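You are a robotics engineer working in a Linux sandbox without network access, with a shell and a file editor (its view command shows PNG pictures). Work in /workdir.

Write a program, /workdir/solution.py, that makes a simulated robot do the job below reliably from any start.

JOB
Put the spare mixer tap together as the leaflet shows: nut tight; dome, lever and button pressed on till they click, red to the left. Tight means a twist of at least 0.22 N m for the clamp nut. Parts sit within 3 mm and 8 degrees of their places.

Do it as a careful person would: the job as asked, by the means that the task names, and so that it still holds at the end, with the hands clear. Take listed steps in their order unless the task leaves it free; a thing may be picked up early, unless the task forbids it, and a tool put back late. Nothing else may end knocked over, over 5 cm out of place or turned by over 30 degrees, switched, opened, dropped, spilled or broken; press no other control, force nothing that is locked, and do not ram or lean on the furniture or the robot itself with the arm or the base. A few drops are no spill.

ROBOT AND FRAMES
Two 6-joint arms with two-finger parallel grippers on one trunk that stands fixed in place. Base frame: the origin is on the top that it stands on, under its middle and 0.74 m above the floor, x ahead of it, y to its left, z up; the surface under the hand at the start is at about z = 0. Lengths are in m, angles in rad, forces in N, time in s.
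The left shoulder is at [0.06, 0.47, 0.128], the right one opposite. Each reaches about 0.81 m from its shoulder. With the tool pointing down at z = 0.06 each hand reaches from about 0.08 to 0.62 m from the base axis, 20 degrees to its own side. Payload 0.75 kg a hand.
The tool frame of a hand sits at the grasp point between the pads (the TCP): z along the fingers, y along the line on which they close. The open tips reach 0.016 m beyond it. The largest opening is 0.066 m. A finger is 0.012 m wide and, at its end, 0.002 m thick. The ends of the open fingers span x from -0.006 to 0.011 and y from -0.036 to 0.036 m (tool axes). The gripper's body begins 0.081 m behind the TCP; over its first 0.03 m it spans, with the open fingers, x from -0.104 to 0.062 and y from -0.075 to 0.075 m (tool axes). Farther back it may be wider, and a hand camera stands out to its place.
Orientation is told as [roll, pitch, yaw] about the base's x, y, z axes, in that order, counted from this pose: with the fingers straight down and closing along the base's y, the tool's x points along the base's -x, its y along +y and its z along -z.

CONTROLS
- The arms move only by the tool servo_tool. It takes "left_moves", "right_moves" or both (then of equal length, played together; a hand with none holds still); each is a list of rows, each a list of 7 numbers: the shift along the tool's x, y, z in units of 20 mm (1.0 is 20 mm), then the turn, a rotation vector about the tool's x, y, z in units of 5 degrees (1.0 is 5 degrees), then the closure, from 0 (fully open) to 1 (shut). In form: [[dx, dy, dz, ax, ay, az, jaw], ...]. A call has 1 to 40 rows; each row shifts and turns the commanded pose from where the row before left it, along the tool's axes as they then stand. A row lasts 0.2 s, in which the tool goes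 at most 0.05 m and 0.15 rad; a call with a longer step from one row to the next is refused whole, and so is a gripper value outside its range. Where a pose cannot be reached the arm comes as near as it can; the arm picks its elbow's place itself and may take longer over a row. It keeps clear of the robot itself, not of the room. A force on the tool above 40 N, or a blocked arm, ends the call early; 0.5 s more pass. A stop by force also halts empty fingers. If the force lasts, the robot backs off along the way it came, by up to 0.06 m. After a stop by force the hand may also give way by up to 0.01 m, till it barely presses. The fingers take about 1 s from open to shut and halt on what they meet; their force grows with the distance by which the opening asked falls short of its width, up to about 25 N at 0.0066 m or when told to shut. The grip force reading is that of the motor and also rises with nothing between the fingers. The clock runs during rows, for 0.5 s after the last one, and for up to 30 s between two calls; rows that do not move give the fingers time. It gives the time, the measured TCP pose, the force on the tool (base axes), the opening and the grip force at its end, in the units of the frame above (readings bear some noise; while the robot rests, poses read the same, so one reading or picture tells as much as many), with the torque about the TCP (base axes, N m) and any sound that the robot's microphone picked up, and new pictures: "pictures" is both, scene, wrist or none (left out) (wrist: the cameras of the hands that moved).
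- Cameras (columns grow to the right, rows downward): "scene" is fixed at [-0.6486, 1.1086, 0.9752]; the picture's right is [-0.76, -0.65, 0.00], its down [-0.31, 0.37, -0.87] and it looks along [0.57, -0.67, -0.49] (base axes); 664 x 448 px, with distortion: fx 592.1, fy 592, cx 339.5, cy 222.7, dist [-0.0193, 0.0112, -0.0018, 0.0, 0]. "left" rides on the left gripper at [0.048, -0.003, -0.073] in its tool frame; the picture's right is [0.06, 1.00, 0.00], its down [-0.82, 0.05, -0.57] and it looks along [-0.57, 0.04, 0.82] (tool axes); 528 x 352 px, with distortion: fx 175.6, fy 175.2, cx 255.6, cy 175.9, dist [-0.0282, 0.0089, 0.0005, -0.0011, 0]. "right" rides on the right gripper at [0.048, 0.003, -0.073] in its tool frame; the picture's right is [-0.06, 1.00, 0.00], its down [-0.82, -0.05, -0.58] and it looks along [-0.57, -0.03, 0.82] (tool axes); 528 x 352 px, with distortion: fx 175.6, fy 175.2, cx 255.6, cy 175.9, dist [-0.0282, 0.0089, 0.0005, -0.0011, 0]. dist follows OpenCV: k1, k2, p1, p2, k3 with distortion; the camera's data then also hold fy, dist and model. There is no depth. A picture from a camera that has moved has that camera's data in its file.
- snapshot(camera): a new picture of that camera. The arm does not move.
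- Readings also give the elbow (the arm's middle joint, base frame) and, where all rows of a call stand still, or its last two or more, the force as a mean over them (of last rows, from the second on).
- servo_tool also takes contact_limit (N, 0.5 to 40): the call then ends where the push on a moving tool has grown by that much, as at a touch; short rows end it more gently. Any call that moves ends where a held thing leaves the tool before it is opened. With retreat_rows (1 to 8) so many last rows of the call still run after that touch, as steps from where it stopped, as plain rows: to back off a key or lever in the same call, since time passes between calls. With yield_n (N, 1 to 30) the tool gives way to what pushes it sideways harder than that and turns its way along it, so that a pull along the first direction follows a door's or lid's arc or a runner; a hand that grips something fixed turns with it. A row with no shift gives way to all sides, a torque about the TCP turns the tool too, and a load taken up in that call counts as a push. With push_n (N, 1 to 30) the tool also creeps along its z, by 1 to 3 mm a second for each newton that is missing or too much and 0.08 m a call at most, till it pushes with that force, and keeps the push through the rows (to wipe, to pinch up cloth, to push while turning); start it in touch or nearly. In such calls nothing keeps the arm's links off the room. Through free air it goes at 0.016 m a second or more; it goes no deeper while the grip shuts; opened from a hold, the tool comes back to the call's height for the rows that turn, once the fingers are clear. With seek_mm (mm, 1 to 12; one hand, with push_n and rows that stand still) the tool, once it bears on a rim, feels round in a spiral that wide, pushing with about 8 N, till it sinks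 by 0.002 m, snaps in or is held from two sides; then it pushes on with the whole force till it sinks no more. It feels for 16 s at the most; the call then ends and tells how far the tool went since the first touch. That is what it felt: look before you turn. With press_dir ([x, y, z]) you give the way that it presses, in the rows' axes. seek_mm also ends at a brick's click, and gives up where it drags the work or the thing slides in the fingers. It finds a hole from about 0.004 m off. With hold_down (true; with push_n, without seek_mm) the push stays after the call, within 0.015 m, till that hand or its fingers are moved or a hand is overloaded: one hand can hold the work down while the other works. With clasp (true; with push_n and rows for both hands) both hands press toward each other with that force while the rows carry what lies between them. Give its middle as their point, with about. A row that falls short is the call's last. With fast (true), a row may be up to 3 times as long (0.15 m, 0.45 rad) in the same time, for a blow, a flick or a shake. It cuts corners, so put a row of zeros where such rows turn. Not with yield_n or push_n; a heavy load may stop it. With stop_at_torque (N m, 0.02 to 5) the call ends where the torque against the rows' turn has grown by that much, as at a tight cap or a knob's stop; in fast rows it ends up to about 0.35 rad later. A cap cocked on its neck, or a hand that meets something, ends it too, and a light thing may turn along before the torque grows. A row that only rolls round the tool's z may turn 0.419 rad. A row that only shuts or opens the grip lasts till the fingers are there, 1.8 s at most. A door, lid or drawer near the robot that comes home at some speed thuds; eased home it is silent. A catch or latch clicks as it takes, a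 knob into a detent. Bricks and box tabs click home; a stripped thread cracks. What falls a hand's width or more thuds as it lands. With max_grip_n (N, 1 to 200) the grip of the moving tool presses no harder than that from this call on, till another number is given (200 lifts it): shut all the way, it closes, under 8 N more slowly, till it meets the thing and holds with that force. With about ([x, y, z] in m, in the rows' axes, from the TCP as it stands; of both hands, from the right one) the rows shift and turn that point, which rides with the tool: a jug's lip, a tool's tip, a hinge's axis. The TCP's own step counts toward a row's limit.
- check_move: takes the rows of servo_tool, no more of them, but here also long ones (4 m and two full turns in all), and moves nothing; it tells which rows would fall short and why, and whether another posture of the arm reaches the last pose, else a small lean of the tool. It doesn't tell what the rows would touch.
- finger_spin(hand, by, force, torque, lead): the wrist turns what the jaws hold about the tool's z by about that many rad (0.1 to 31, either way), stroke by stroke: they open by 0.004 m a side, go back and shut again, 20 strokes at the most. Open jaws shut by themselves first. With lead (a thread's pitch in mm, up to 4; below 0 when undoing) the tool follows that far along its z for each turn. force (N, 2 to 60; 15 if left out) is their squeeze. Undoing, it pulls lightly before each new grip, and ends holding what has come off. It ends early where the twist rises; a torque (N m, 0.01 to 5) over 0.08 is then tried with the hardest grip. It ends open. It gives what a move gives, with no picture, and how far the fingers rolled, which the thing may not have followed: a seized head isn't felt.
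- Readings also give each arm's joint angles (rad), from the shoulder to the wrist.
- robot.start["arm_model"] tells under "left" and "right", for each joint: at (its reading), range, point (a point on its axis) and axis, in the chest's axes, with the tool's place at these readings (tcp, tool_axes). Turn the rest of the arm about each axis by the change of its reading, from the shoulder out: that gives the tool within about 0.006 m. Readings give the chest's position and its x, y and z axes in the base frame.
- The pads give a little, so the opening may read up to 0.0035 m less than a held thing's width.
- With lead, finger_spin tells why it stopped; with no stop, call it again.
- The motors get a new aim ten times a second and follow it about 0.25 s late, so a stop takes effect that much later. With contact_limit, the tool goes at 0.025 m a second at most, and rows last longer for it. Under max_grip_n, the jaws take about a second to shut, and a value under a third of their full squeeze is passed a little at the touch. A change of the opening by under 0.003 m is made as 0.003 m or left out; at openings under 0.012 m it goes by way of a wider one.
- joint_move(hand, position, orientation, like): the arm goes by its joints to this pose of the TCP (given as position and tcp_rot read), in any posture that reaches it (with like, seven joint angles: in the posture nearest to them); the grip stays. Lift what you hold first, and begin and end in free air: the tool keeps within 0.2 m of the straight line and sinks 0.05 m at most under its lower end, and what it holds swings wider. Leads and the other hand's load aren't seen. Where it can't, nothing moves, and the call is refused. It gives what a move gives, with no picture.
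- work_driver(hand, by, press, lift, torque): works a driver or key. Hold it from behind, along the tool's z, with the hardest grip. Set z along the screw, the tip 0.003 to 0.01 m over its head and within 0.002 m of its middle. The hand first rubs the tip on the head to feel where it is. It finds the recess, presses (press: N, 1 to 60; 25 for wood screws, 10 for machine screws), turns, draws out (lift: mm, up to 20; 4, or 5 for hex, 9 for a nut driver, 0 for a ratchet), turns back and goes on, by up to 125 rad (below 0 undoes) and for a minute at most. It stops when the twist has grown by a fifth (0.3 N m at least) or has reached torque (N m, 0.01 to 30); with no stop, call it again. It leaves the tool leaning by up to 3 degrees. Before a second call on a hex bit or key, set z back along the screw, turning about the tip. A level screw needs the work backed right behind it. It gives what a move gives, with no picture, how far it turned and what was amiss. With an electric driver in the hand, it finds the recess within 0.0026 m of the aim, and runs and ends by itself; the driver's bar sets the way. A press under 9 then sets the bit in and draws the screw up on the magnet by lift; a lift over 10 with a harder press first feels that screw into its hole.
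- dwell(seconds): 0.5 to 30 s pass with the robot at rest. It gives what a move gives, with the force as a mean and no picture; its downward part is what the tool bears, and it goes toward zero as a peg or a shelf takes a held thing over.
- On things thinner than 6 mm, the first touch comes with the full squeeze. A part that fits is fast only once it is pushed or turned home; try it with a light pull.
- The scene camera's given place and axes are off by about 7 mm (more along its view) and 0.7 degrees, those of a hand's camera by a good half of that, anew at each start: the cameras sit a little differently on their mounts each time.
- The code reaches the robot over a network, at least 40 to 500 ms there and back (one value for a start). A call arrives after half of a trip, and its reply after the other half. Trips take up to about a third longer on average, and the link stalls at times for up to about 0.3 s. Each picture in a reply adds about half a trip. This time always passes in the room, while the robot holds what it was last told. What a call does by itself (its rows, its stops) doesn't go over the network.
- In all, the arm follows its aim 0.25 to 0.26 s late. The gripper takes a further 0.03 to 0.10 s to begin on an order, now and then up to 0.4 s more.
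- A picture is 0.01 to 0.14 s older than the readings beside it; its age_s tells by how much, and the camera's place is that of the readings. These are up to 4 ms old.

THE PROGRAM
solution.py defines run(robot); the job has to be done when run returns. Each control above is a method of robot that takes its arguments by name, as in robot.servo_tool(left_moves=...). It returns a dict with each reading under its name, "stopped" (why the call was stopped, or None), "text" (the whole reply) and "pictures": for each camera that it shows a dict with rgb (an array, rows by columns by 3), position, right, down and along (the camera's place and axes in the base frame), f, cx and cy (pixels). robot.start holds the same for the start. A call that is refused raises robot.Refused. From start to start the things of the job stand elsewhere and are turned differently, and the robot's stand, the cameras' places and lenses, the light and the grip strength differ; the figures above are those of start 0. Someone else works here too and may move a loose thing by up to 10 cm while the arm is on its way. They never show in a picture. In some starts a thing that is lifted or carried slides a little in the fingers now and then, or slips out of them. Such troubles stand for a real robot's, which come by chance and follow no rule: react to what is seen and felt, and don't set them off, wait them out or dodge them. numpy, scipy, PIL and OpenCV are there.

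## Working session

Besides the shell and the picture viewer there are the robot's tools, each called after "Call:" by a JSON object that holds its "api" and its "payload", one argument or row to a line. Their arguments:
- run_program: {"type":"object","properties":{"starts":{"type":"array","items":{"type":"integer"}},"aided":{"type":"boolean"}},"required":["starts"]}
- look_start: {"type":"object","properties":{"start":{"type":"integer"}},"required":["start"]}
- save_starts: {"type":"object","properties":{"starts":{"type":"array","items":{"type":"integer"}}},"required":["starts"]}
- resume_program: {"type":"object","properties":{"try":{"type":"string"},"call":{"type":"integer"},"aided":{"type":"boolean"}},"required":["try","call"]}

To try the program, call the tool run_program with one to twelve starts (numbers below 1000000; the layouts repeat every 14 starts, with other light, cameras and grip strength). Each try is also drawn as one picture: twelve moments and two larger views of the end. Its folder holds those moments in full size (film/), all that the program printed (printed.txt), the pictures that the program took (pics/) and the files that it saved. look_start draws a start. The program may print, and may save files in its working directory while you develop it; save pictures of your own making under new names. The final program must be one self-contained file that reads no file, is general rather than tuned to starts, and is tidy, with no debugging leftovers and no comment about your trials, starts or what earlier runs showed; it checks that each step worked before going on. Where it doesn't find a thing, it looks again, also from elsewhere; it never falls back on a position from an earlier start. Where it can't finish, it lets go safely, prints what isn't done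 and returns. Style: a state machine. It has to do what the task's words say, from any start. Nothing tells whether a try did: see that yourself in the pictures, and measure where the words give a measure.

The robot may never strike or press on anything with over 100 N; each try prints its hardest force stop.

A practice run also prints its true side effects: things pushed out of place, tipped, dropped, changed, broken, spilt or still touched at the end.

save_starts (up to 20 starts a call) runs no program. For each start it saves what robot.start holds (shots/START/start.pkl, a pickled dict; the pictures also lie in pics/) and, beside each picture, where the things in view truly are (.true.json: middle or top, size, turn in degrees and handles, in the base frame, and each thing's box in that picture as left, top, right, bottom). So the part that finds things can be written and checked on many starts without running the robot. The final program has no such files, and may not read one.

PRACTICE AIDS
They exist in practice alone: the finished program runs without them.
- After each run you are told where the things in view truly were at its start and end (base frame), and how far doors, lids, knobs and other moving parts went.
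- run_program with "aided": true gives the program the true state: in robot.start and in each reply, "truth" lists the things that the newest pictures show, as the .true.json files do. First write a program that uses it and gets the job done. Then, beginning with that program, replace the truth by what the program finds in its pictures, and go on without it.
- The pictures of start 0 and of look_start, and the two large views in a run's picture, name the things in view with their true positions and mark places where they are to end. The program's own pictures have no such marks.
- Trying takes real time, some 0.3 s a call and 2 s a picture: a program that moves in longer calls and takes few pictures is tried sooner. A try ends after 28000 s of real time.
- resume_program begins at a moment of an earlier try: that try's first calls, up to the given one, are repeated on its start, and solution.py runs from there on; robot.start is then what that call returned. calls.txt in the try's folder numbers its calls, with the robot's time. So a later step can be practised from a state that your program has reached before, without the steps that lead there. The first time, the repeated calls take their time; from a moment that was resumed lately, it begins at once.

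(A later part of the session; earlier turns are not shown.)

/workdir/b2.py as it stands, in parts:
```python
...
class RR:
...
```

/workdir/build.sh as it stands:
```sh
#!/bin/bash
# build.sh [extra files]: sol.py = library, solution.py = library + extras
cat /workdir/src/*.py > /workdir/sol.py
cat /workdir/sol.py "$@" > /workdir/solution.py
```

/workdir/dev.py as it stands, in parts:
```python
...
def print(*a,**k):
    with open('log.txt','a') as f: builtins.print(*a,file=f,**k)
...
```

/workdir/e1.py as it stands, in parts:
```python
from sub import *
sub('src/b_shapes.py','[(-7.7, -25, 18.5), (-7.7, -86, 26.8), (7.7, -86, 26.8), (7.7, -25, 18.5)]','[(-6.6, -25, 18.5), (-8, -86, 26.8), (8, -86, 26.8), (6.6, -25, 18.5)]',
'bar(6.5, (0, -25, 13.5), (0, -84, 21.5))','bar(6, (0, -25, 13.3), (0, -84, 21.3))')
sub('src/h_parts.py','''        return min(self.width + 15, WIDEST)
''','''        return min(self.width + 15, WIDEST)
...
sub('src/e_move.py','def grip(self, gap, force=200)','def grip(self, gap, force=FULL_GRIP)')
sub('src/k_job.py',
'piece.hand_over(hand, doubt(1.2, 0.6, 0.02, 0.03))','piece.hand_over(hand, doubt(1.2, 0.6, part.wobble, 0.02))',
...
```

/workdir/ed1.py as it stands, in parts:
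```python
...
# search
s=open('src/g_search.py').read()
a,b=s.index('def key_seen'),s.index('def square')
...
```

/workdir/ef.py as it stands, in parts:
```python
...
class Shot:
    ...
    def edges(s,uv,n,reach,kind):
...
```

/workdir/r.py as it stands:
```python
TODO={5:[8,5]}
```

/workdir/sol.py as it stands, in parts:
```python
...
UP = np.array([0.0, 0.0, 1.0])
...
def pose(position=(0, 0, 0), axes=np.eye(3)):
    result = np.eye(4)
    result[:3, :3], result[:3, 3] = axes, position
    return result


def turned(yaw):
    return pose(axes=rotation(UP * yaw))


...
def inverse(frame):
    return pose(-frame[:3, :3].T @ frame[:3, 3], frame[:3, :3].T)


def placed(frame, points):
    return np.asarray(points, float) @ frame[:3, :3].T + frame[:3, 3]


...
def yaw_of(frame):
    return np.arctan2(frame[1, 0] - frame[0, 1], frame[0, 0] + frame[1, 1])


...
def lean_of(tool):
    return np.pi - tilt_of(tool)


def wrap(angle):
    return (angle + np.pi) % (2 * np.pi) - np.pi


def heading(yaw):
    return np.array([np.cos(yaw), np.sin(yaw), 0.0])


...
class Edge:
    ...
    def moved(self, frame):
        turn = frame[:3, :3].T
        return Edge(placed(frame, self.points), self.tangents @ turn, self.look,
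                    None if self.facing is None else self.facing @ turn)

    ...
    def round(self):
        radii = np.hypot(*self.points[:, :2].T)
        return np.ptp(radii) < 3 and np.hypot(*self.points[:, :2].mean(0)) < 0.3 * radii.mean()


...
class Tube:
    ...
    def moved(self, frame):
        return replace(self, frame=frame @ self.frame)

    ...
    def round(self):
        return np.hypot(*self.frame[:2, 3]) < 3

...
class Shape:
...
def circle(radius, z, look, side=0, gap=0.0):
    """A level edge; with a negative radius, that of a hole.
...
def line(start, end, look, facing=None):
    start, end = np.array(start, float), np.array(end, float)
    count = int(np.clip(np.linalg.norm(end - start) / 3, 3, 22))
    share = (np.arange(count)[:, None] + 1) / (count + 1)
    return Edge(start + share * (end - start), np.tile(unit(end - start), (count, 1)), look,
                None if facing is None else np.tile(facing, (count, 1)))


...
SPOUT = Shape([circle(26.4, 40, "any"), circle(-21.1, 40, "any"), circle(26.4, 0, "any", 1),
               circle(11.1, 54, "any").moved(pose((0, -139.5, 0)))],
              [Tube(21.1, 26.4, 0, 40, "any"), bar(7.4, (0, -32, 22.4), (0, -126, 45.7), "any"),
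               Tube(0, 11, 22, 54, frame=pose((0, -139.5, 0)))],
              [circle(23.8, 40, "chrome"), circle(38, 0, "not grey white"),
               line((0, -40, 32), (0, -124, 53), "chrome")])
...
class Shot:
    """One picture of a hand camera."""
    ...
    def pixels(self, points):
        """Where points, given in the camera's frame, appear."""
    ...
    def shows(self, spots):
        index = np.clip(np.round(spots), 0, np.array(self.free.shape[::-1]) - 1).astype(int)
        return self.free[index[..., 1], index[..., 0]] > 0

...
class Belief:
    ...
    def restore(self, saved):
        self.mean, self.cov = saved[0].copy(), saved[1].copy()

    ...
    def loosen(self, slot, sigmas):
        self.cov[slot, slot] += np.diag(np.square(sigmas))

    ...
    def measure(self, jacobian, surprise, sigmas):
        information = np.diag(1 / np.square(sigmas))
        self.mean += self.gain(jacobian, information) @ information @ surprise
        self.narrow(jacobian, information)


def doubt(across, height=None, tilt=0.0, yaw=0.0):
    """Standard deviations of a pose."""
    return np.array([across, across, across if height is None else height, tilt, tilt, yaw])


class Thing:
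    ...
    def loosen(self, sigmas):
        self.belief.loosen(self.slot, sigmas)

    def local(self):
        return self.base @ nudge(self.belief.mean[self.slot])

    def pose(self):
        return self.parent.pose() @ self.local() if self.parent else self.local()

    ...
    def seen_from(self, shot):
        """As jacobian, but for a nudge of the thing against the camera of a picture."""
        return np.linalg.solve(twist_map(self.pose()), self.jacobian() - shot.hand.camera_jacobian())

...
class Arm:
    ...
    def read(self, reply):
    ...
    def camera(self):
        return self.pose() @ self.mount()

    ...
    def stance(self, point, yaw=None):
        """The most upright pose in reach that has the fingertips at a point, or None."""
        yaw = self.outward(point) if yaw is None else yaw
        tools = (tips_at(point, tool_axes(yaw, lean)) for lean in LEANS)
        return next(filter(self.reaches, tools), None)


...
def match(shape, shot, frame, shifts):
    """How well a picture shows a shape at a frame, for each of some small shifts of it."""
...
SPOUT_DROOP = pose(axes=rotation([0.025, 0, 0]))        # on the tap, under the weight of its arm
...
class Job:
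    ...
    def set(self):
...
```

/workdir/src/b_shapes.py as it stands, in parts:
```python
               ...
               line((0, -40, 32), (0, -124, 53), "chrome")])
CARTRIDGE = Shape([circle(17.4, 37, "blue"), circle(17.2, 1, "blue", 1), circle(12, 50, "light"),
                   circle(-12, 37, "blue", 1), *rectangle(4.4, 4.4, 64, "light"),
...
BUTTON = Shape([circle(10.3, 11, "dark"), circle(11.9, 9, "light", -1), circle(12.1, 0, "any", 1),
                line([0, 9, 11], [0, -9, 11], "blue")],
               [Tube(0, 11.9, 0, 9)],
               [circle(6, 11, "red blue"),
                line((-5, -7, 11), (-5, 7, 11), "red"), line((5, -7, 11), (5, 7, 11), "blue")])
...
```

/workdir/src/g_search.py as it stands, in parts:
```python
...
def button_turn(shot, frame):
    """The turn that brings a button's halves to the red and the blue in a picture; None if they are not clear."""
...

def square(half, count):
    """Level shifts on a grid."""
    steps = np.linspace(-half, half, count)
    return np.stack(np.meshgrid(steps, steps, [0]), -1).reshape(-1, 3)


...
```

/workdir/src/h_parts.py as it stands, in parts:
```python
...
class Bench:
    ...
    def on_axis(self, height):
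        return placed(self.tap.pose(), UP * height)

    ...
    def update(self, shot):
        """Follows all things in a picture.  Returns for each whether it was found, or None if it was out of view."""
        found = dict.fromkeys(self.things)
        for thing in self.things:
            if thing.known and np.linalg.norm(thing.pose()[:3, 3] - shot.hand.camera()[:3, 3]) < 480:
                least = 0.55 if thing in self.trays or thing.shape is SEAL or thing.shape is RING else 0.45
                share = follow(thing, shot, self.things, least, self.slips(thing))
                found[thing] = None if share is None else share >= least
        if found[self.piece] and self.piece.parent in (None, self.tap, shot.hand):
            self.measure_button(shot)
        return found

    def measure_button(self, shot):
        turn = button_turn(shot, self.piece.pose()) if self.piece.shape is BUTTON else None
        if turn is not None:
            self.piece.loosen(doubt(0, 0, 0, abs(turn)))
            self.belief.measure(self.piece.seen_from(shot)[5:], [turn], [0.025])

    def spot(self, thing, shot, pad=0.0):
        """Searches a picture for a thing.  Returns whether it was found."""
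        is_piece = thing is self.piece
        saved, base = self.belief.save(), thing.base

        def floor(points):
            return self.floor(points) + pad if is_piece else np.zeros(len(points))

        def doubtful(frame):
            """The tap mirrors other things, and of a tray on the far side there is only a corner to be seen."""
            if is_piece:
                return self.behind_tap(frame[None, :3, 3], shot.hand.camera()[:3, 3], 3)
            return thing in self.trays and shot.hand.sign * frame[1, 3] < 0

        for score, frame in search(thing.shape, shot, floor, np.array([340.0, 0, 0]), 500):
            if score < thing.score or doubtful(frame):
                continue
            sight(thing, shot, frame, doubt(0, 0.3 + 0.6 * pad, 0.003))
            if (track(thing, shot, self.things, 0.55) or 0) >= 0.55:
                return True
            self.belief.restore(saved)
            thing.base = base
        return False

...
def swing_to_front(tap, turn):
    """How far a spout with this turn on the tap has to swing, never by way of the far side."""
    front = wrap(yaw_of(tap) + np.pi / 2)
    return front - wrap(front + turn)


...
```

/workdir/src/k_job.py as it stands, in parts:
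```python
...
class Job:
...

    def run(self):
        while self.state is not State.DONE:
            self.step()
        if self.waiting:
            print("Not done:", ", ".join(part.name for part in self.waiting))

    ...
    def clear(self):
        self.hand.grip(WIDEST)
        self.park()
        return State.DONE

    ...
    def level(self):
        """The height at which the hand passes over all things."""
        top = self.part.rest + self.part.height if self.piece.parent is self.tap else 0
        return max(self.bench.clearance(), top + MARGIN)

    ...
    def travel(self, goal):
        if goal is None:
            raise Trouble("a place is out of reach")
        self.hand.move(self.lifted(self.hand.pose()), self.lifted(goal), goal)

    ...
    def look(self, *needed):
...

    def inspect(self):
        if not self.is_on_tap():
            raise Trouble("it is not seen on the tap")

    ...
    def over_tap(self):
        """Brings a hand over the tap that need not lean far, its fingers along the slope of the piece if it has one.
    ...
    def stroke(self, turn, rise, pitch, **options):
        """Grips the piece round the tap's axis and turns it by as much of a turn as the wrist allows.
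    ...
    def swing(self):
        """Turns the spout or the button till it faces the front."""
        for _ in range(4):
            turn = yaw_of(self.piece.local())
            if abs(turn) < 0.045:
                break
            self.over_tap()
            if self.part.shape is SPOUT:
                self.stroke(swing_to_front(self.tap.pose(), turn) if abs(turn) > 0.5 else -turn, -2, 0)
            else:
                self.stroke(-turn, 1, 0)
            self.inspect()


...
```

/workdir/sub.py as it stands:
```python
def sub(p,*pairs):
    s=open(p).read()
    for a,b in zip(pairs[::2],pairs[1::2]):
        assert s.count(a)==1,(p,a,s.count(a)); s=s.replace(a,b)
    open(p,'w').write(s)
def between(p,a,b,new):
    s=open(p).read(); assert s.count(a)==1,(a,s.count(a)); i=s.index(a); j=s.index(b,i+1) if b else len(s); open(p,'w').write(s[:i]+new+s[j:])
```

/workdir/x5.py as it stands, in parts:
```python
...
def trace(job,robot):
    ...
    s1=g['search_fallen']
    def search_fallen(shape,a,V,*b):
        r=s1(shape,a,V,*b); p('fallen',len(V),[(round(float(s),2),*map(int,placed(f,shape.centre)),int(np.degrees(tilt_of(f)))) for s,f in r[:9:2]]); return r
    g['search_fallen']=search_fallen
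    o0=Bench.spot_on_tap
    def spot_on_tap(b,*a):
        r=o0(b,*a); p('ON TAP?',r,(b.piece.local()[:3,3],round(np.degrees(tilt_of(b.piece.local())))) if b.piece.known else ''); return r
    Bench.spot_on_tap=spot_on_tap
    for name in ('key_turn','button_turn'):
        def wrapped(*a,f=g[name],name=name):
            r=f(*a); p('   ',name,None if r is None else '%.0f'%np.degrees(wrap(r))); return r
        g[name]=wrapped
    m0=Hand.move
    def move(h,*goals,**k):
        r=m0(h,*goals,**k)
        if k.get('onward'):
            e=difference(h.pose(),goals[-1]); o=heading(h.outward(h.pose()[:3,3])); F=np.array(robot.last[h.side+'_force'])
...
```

```bash
cd /workdir && cat b2.py && cat > t37.py <<'EOF'
"""collect pictures of the spout on the tap"""
from b2 import *
import re
out=[]
for d in sorted(glob.glob('runs/083_*')):
    L=pickle.load(open(d+'/log.pkl','rb'))
    for p in sorted(glob.glob(d+'/ck_*')):
        n=int(p[-7:-4]); job=restore(p,RR()); h=job.hand; pic=(L[n][2].get('pictures') or {}).get(h.side)
        T={t['name']:t for t in L[n][2].get('truth',[])}
        if pic is None or len(job.waiting)>7 or len(job.waiting)==7 and job.state.name not in('FASTEN','CHECK') or 'swivel spout' not in T or 'tap body' not in T: continue
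        if np.linalg.norm(h.pose()[:2,3]-job.tap.pose()[:2,3])>110: continue
        true=np.radians((T['swivel spout']['yaw']-T['tap body']['yaw']+180)%360-180)
        out.append((p,pic,true,len(job.waiting)))
pickle.dump(out,open('spouts.pkl','wb')); print(len(out))
EOF
./build.sh && python3 t37.py && cat > t38.py <<'EOF'
from b2 import *
S=pickle.load(open('spouts.pkl','rb'))
def variants():
    arm=SPOUT.tubes[1]; noz=SPOUT.tubes[2]; top=SPOUT.edges[3]
    beside=[line((x,-45,25.6),(x,-124,45.2),'not chrome') for x in(-12,12)]
    along=[line((x,-45,32),(x,-124,52),'chrome') for x in(-3.5,0,3.5)]
    yield 'edges',Shape([top],[arm,noz],[circle(7,54,'chrome').moved(noz.frame)])
    yield 'paint',Shape([top],[arm,noz],[*along,*beside,circle(7,54,'chrome').moved(noz.frame)])
    yield 'noz',Shape([top],[arm,replace(noz,look='any')],[SPOUT.paints[2],*beside,circle(7,54,'chrome').moved(noz.frame)])
R={}
for p,pic,true,w in S:
    job=restore(p,RR()); s=Shot(job.hand,{**pic,'rgb':cv2.imdecode(pic['rgb'],1)})
    f=job.tap.pose()@pose(UP*51); turns=true+np.arange(-.25,.251,.01)
    pts=placed(inverse(s.hand.camera())@f@turned(true),np.linspace((0,-35,23),(0,-145,50),12)); vis=s.shows(s.pixels(pts)).mean()
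    for name,sh in variants():
        sc=np.array([match(sh,s,f@turned(t)@SPOUT_DROOP,np.zeros((1,3)))[0] for t in turns]); k=sc.argmax()
        R.setdefault(name,[]).append((vis,np.degrees(turns[k]-true),sc[k],sc[k]-sc[np.abs(turns-turns[k])>.055].max(),int(p.split('start')[1][:2])))
for name,r in R.items():
    r=np.array(r)
    for lo,hi in((.2,.5),(.5,.8),(.8,.99),(.99,2)):
        q=r[(r[:,0]>=lo)&(r[:,0]<hi)]
        if len(q): print(name,lo,len(q),'starts',len(set(q[:,4])),'err pct',np.percentile(q[:,1],[0,10,50,90,100]).round(1),'score',np.percentile(q[:,2],[0,10,50]).round(2),'margin',np.percentile(q[:,3],[0,10,50]).round(2))
EOF
python3 t38.py
```

```text
"""re-track the held piece at the looks of SET with the present shapes; errors against truth, relative to the tap"""
import sys,re,glob
from sol import *
exec(open('dev.py').read())
class RR:
    first=0
def cases(runs,name):
    for d in sum([sorted(glob.glob(f'runs/{a}_start*')) for a in runs],[]):
        lines=open(d+'/log.txt').read().split('\n'); first=int(lines[0].split()[0]); L=None
        for i,l in enumerate(lines):
            m=re.match(r'(\d+) t=\d+ == (.*) SET$',l)
            if m and name in m.group(2):
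                looks=[]
                for k in lines[i+1:]:
                    if '==' in k or len(looks)==3: break
                    if ' look ' in k: looks.append(int(k.split()[0]))
                L=L or load_log(d)
                yield d,int(m.group(1)),[L[k-first][2] for k in looks]
def evaluate(C,shape=None,show=None):
    out=[];sh=[]
    for d,ck,replies in C:
        job=restore(f'{d}/ck_{ck:03d}.pkl',RR()); h=job.hand; p=job.piece
        if shape: p.shape=shape
        p.loosen(doubt(2,2,.04,.02)); job.tap.loosen(doubt(1,0,0,.01))
        for r in replies:
            h.read(r); s=Shot(h,r['pictures'][h.side]); job.bench.update(s)
            sv=p.belief.save(); q=track(p,s,job.bench.things,9); p.belief.restore(sv)
            T=[t for t in r['truth'] if 'yaw' in t]; b=[t for t in T if t['name']=='tap body']
            c=[t for t in T if SH.get(t['name']) is job.part.shape]
            if not b or not c: continue
            u=min(c,key=lambda u:np.linalg.norm(np.array(u['centre'])*1e3-p.pose()[:3,3]))
            tp=truth_pose(u); mid=u['centre'][2]*1e3-job.part.height/2
            e=(p.pose()[:3,3]-tp[:3,3])-(job.tap.pose()[:3,3]-truth_pose(b[0])[:3,3]); e[2]+=tp[2,3]-mid if any(job.part.shape is k for k in (RING,SEAL,PLINTH,NUT,DOME)) else 0
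            a=unit(h.camera()[:3,2]*[1,1,0]); n=p.pose()[:3,2]
            out.append((e@a,e@np.cross(UP,a),e[2],57*n@a,u['tilt'])); sh.append(q)
        if show is not None: show.append(draw(s,job.bench.things,3))
    out=np.array(out); return f'n{len(out)} mean{out.mean(0)} sd{out.std(0)} share {np.mean(sh):.2f}'
254
edges 0.2 68 starts 11 err pct [-13.2  -1.7   0.    1.9  14.3] score [0.06 0.15 0.23] margin [0.   0.01 0.05]
edges 0.5 39 starts 8 err pct [-14.3  -2.4  -0.6   0.7  10.3] score [0.23 0.25 0.3 ] margin [0.02 0.03 0.09]
edges 0.8 10 starts 4 err pct [-0.6 -0.6 -0.3  0.6  1.1] score [0.63 0.65 0.69] margin [0.34 0.35 0.43]
edges 0.99 135 starts 12 err pct [-9.7 -0.9  0.   0.6  8. ] score [0.11 0.53 0.8 ] margin [0.01 0.16 0.45]
paint 0.2 68 starts 11 err pct [-12.6  -4.2  -0.6   1.7   9.2] score [0.09 0.16 0.3 ] margin [0.01 0.01 0.08]
paint 0.5 39 starts 8 err pct [-2.3 -1.7  0.   0.6  1.7] score [0.33 0.36 0.42] margin [0.02 0.07 0.16]
paint 0.8 10 starts 4 err pct [-0.6 -0.6 -0.3  1.2  1.7] score [0.72 0.73 0.89] margin [0.32 0.36 0.47]
paint 0.99 135 starts 12 err pct [-14.3  -1.1   0.    0.6  13.8] score [0.04 0.36 0.8 ] margin [0.02 0.17 0.43]
noz 0.2 68 starts 11 err pct [-14.3  -1.7   0.    1.7   9.2] score [0.11 0.15 0.31] margin [0.   0.02 0.11]
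noz 0.5 39 starts 8 err pct [-1.1 -0.6  0.   0.6  1.1] score [0.31 0.35 0.44] margin [0.04 0.07 0.17]
noz 0.8 10 starts 4 err pct [-0.6 -0.6 -0.3  1.1  1.1] score [0.82 0.84 0.89] margin [0.42 0.43 0.5 ]
noz 0.99 135 starts 12 err pct [-13.2  -0.6   0.    0.6   8.6] score [-0.04  0.43  0.87] margin [0.01 0.23 0.49]
```

```bash
cd /workdir && cat >> t38.py <<'EOF'
r=np.array(R['noz'])
for th in (.3,.4,.5,.6): q=r[r[:,2]>th]; print(th,len(q),np.percentile(q[:,1],[0,2,50,98,100]).round(1))
EOF
python3 t38.py | tail -4; python3 - <<'EOF'
from sub import *
sub('src/b_shapes.py','CARTRIDGE = Shape([circle(17.4','''SPOUT_ARM = Shape(SPOUT.edges[3:], [SPOUT.tubes[1], replace(SPOUT.tubes[2], look="any")],
                  [SPOUT.paints[2], circle(7, 54, "chrome").moved(SPOUT.tubes[2].frame),
                   *(line((x, -45, 25.6), (x, -124, 45.2), "not chrome") for x in (-12, 12))])
CARTRIDGE = Shape([circle(17.4''')
sub('src/g_search.py','def square(half','''def spout_turn(shot, frame):
    """The turn that brings a spout's arm and nozzle to those in a picture; None if they are not clear."""
    turns = np.linspace(-0.25, 0.25, 51)
    scores = [match(SPOUT_ARM, shot, frame @ turned(turn), np.zeros((1, 3)))[0] for turn in turns]
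    return turns[np.argmax(scores)] if max(scores) > 0.5 else None


def square(half''')
between('src/h_parts.py','    def measure_button','    def spot(self','''    def measure_turn(self, shot):
        """Measures the turn of a button by its colours, and that of a spout on the tap by its arm."""
        piece, turn = self.piece, None
        if piece.shape is BUTTON:
            turn, sigma = button_turn(shot, piece.pose()), 0.025
        elif piece.shape is SPOUT and piece.parent is self.tap:
            turn, sigma = spout_turn(shot, piece.pose()), 0.008
        if turn is not None:
            piece.loosen(doubt(0, 0, 0, abs(turn)))
            self.belief.measure(piece.seen_from(shot)[5:], [turn], [sigma])

''')
s=open('src/h_parts.py').read().replace('measure_button','measure_turn'); open('src/h_parts.py','w').write(s)
sub('src/k_job.py','    def inspect(self):','''    def view_spout(self):
        """Looks at the spout with its arm across the picture, where no finger hides it."""
        hand, above = self.hand, self.bench.on_axis(self.level() + 20)
        outward = hand.outward(above)
        yaw = outward + wrap(2 * (yaw_of(self.piece.pose()) - outward)) / 2
        tools = [hand.stance(above + 25 * heading(yaw) - back * heading(outward), yaw) for back in (0, 30, 60)]
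        tools = [tool for tool in tools if tool is not None]
        if tools:
            self.travel(min(tools, key=lambda tool: lean_of(tool) > 0.3))
            self.look(self.tap)

    def inspect(self):''')
between('src/k_job.py','''        for _ in range(4):
            turn = yaw_of''','\n\ndef run(','''        is_spout = self.part.shape is SPOUT
        for _ in range(5):
            if is_spout:
                self.view_spout()
            turn = yaw_of(self.piece.local())
            if abs(turn) < (0.03 if is_spout else 0.045):
                break
            self.over_tap()
            if is_spout:
                self.stroke(swing_to_front(self.tap.pose(), turn) if abs(turn) > 0.5 else -turn, -2, 0)
            else:
                self.stroke(-turn, 1, 0)
            self.inspect()
''')
sub('x5.py',"('key_turn','button_turn')","('key_turn','button_turn','spout_turn')","'%.0f'%np.degrees(wrap(r))","'%.1f'%np.degrees(wrap(r))")
EOF
for s in 62 66 67 69 70 63; do grep -m1 'swivel spout FASTEN' runs/083_start$s/log.txt; done
cat > res2.sh <<'EOF'
#!/bin/bash
# res2.sh "run:call run:call ..." "stop expression": picks the checkpoint that fits robot.start
python3 - "$1" "${2:-False}" <<'PY'
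import sys,pickle,re
T=[]
for a in sys.argv[1].split():
    d,n=a.split(':'); n=int(n); t=[float(l.split()[1][2:]) for l in open(f'/workdir/runs/{d}/log.txt') if re.match(rf'{n} t=\d+ ==',l)][0]
    T.append((t,f'/workdir/runs/{d}/ck_{n:03d}.pkl'))
open('/workdir/r.py','w').write(f'''CKS={T}
STOP=lambda job: {sys.argv[2]}
_run=run
def run(robot):
    def off(c):
        job=restore(c[1],type('R',(),{{}})()); return sum(np.linalg.norm(h.reading[:3,3]-1e3*np.array(robot.start[h.side+'_position'])) for h in job.hands)
    globals()['RESUME']=min(CKS,key=off)[1]; _run(robot)
''')
PY
/workdir/build.sh /workdir/dev.py /workdir/x5.py /workdir/r.py
EOF
chmod +x res2.sh
```

```text
0.3 212 [-1.7 -1.1  0.   1.7  1.7]
0.4 158 [-1.1 -1.1  0.   1.1  1.7]
0.5 141 [-1.1 -1.1  0.   1.1  1.7]
0.6 129 [-1.1 -1.1  0.   1.1  1.1]
242 t=428 == swivel spout FASTEN
226 t=379 == swivel spout FASTEN
245 t=435 == swivel spout FASTEN
230 t=481 == swivel spout FASTEN
220 t=411 == swivel spout FASTEN
212 t=384 == swivel spout FASTEN
```

```bash
cd /workdir && ls && cat build.sh res.sh res2.sh brief.sh && wc -l src/*.py && diff -r bak/src_083 src
```

```text
a2.py
an1.py
b2.py
ba1.py
ba2.py
bak
base.py
bias.py
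brief.sh
build.sh
crop.py
d1.py
d2.py
d2.sh
d3.py
dev.py
e1.py
e2.py
e3.py
ed.py
ed1.py
ef.py
em.py
f1.py
f2.py
f3.py
f4.py
f5.py
f6.py
fing.py
fitp.py
kin.py
kp.py
lagp.py
lg.sh
mk.sh
mont.py
ov.py
p1.py
pics
plot.py
probe.py
r.py
r1.py
rawpic.py
replay.py
res.sh
res2.sh
runs
sc.sh
seal.sh
shots
sm.sh
sol.py
solution.py
spouts.pkl
src
start0
sub.py
sysid.py
t1.py
t10.py
t11.py
t12.py
t13.py
t14.py
t15.py
t16.py
t17.py
t18.py
t19.py
t2.py
t20.py
t21.py
t22.py
t23.py
t24.py
t25.py
t26.py
t27.py
t28.py
t29.py
t3.py
t30.py
t31.py
t32.py
t33.py
t34.py
t35.py
t36.py
t37.py
t38.py
t4.py
t5.py
t6.py
t7.py
t8.py
t9.py
tile.py
v
v1.py
x1.py
x2.py
x3.py
x4.py
x5.py
x6.py
x7.py
x8.py
x9.py
y.py
y038.py
#!/bin/bash
# build.sh [extra files]: sol.py = library, solution.py = library + extras
cat /workdir/src/*.py > /workdir/sol.py
cat /workdir/sol.py "$@" > /workdir/solution.py
#!/bin/bash
# res.sh run call "stop expression in job"
printf "RESUME='/workdir/runs/%s/ck_%03d.pkl'\nSTOP=lambda job: %s\n" "$1" "$2" "${3:-False}" > /workdir/r.py
/workdir/build.sh /workdir/dev.py /workdir/x5.py /workdir/r.py
#!/bin/bash
# res2.sh "run:call run:call ..." "stop expression": picks the checkpoint that fits robot.start
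python3 - "$1" "${2:-False}" <<'PY'
import sys,pickle,re
T=[]
for a in sys.argv[1].split():
    d,n=a.split(':'); n=int(n); t=[float(l.split()[1][2:]) for l in open(f'/workdir/runs/{d}/log.txt') if re.match(rf'{n} t=\d+ ==',l)][0]
    T.append((t,f'/workdir/runs/{d}/ck_{n:03d}.pkl'))
open('/workdir/r.py','w').write(f'''CKS={T}
STOP=lambda job: {sys.argv[2]}
_run=run
def run(robot):
    def off(c):
        job=restore(c[1],type('R',(),{{}})()); return sum(np.linalg.norm(h.reading[:3,3]-1e3*np.array(robot.start[h.side+'_position'])) for h in job.hands)
    globals()['RESUME']=min(CKS,key=off)[1]; _run(robot)
''')
PY
/workdir/build.sh /workdir/dev.py /workdir/x5.py /workdir/r.py
#!/bin/bash
# brief.sh run : states, troubles, searches, grips and the last look of each state
awk '/ == /{ if(last) print last; last=""; print; next } / look /{last=$0; next} / step /{next} /button_turn/{next} { if(last) print last; last=""; print }' runs/$1/log.txt | sed 's/ | body err.*//; s/ t=[0-9]* */ /; s/green:/g/; s/yellow:/y/; s/  */ /g; s/; the commanded.*//; s/ | *$//' | cut -c1-${2:-140}
   112 src/a_geom.py
   246 src/b_shapes.py
   153 src/c_shot.py
   105 src/d_belief.py
   157 src/e_hand.py
   132 src/e_move.py
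   125 src/f_track.py
    97 src/g_search.py
    60 src/g_tumble.py
   390 src/h_parts.py
   679 src/k_job.py
  2256 total
diff -r bak/src_083/b_shapes.py src/b_shapes.py
190a191,193
> SPOUT_ARM = Shape(SPOUT.edges[3:], [SPOUT.tubes[1], replace(SPOUT.tubes[2], look="any")],
>                   [SPOUT.paints[2], circle(7, 54, "chrome").moved(SPOUT.tubes[2].frame),
>                    *(line((x, -45, 25.6), (x, -124, 45.2), "not chrome") for x in (-12, 12))])
diff -r bak/src_083/g_search.py src/g_search.py
41a42,48
> def spout_turn(shot, frame):
>     """The turn that brings a spout's arm and nozzle to those in a picture; None if they are not clear."""
>     turns = np.linspace(-0.25, 0.25, 51)
>     scores = [match(SPOUT_ARM, shot, frame @ turned(turn), np.zeros((1, 3)))[0] for turn in turns]
>     return turns[np.argmax(scores)] if max(scores) > 0.5 else None
> 
> 
diff -r bak/src_083/h_parts.py src/h_parts.py
205c205
<             self.measure_button(shot)
---
>             self.measure_turn(shot)
208,209c208,214
<     def measure_button(self, shot):
<         turn = button_turn(shot, self.piece.pose()) if self.piece.shape is BUTTON else None
---
>     def measure_turn(self, shot):
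>         """Measures the turn of a button by its colours, and that of a spout on the tap by its arm."""
>         piece, turn = self.piece, None
>         if piece.shape is BUTTON:
>             turn, sigma = button_turn(shot, piece.pose()), 0.025
>         elif piece.shape is SPOUT and piece.parent is self.tap:
>             turn, sigma = spout_turn(shot, piece.pose()), 0.008
211,212c216,217
<             self.piece.loosen(doubt(0, 0, 0, abs(turn)))
<             self.belief.measure(self.piece.seen_from(shot)[5:], [turn], [0.025])
---
>             piece.loosen(doubt(0, 0, 0, abs(turn)))
>             self.belief.measure(piece.seen_from(shot)[5:], [turn], [sigma])
257c262
<             self.measure_button(shot)
---
>             self.measure_turn(shot)
diff -r bak/src_083/k_job.py src/k_job.py
416a417,427
>     def view_spout(self):
>         """Looks at the spout with its arm across the picture, where no finger hides it."""
>         hand, above = self.hand, self.bench.on_axis(self.level() + 20)
>         outward = hand.outward(above)
>         yaw = outward + wrap(2 * (yaw_of(self.piece.pose()) - outward)) / 2
>         tools = [hand.stance(above + 25 * heading(yaw) - back * heading(outward), yaw) for back in (0, 30, 60)]
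>         tools = [tool for tool in tools if tool is not None]
>         if tools:
>             self.travel(min(tools, key=lambda tool: lean_of(tool) > 0.3))
>             self.look(self.tap)
> 
652c663,666
<         for _ in range(4):
---
>         is_spout = self.part.shape is SPOUT
>         for _ in range(5):
>             if is_spout:
>                 self.view_spout()
654c668
<             if abs(turn) < 0.045:
---
>             if abs(turn) < (0.03 if is_spout else 0.045):
657c671
<             if self.part.shape is SPOUT:
---
>             if is_spout:
```

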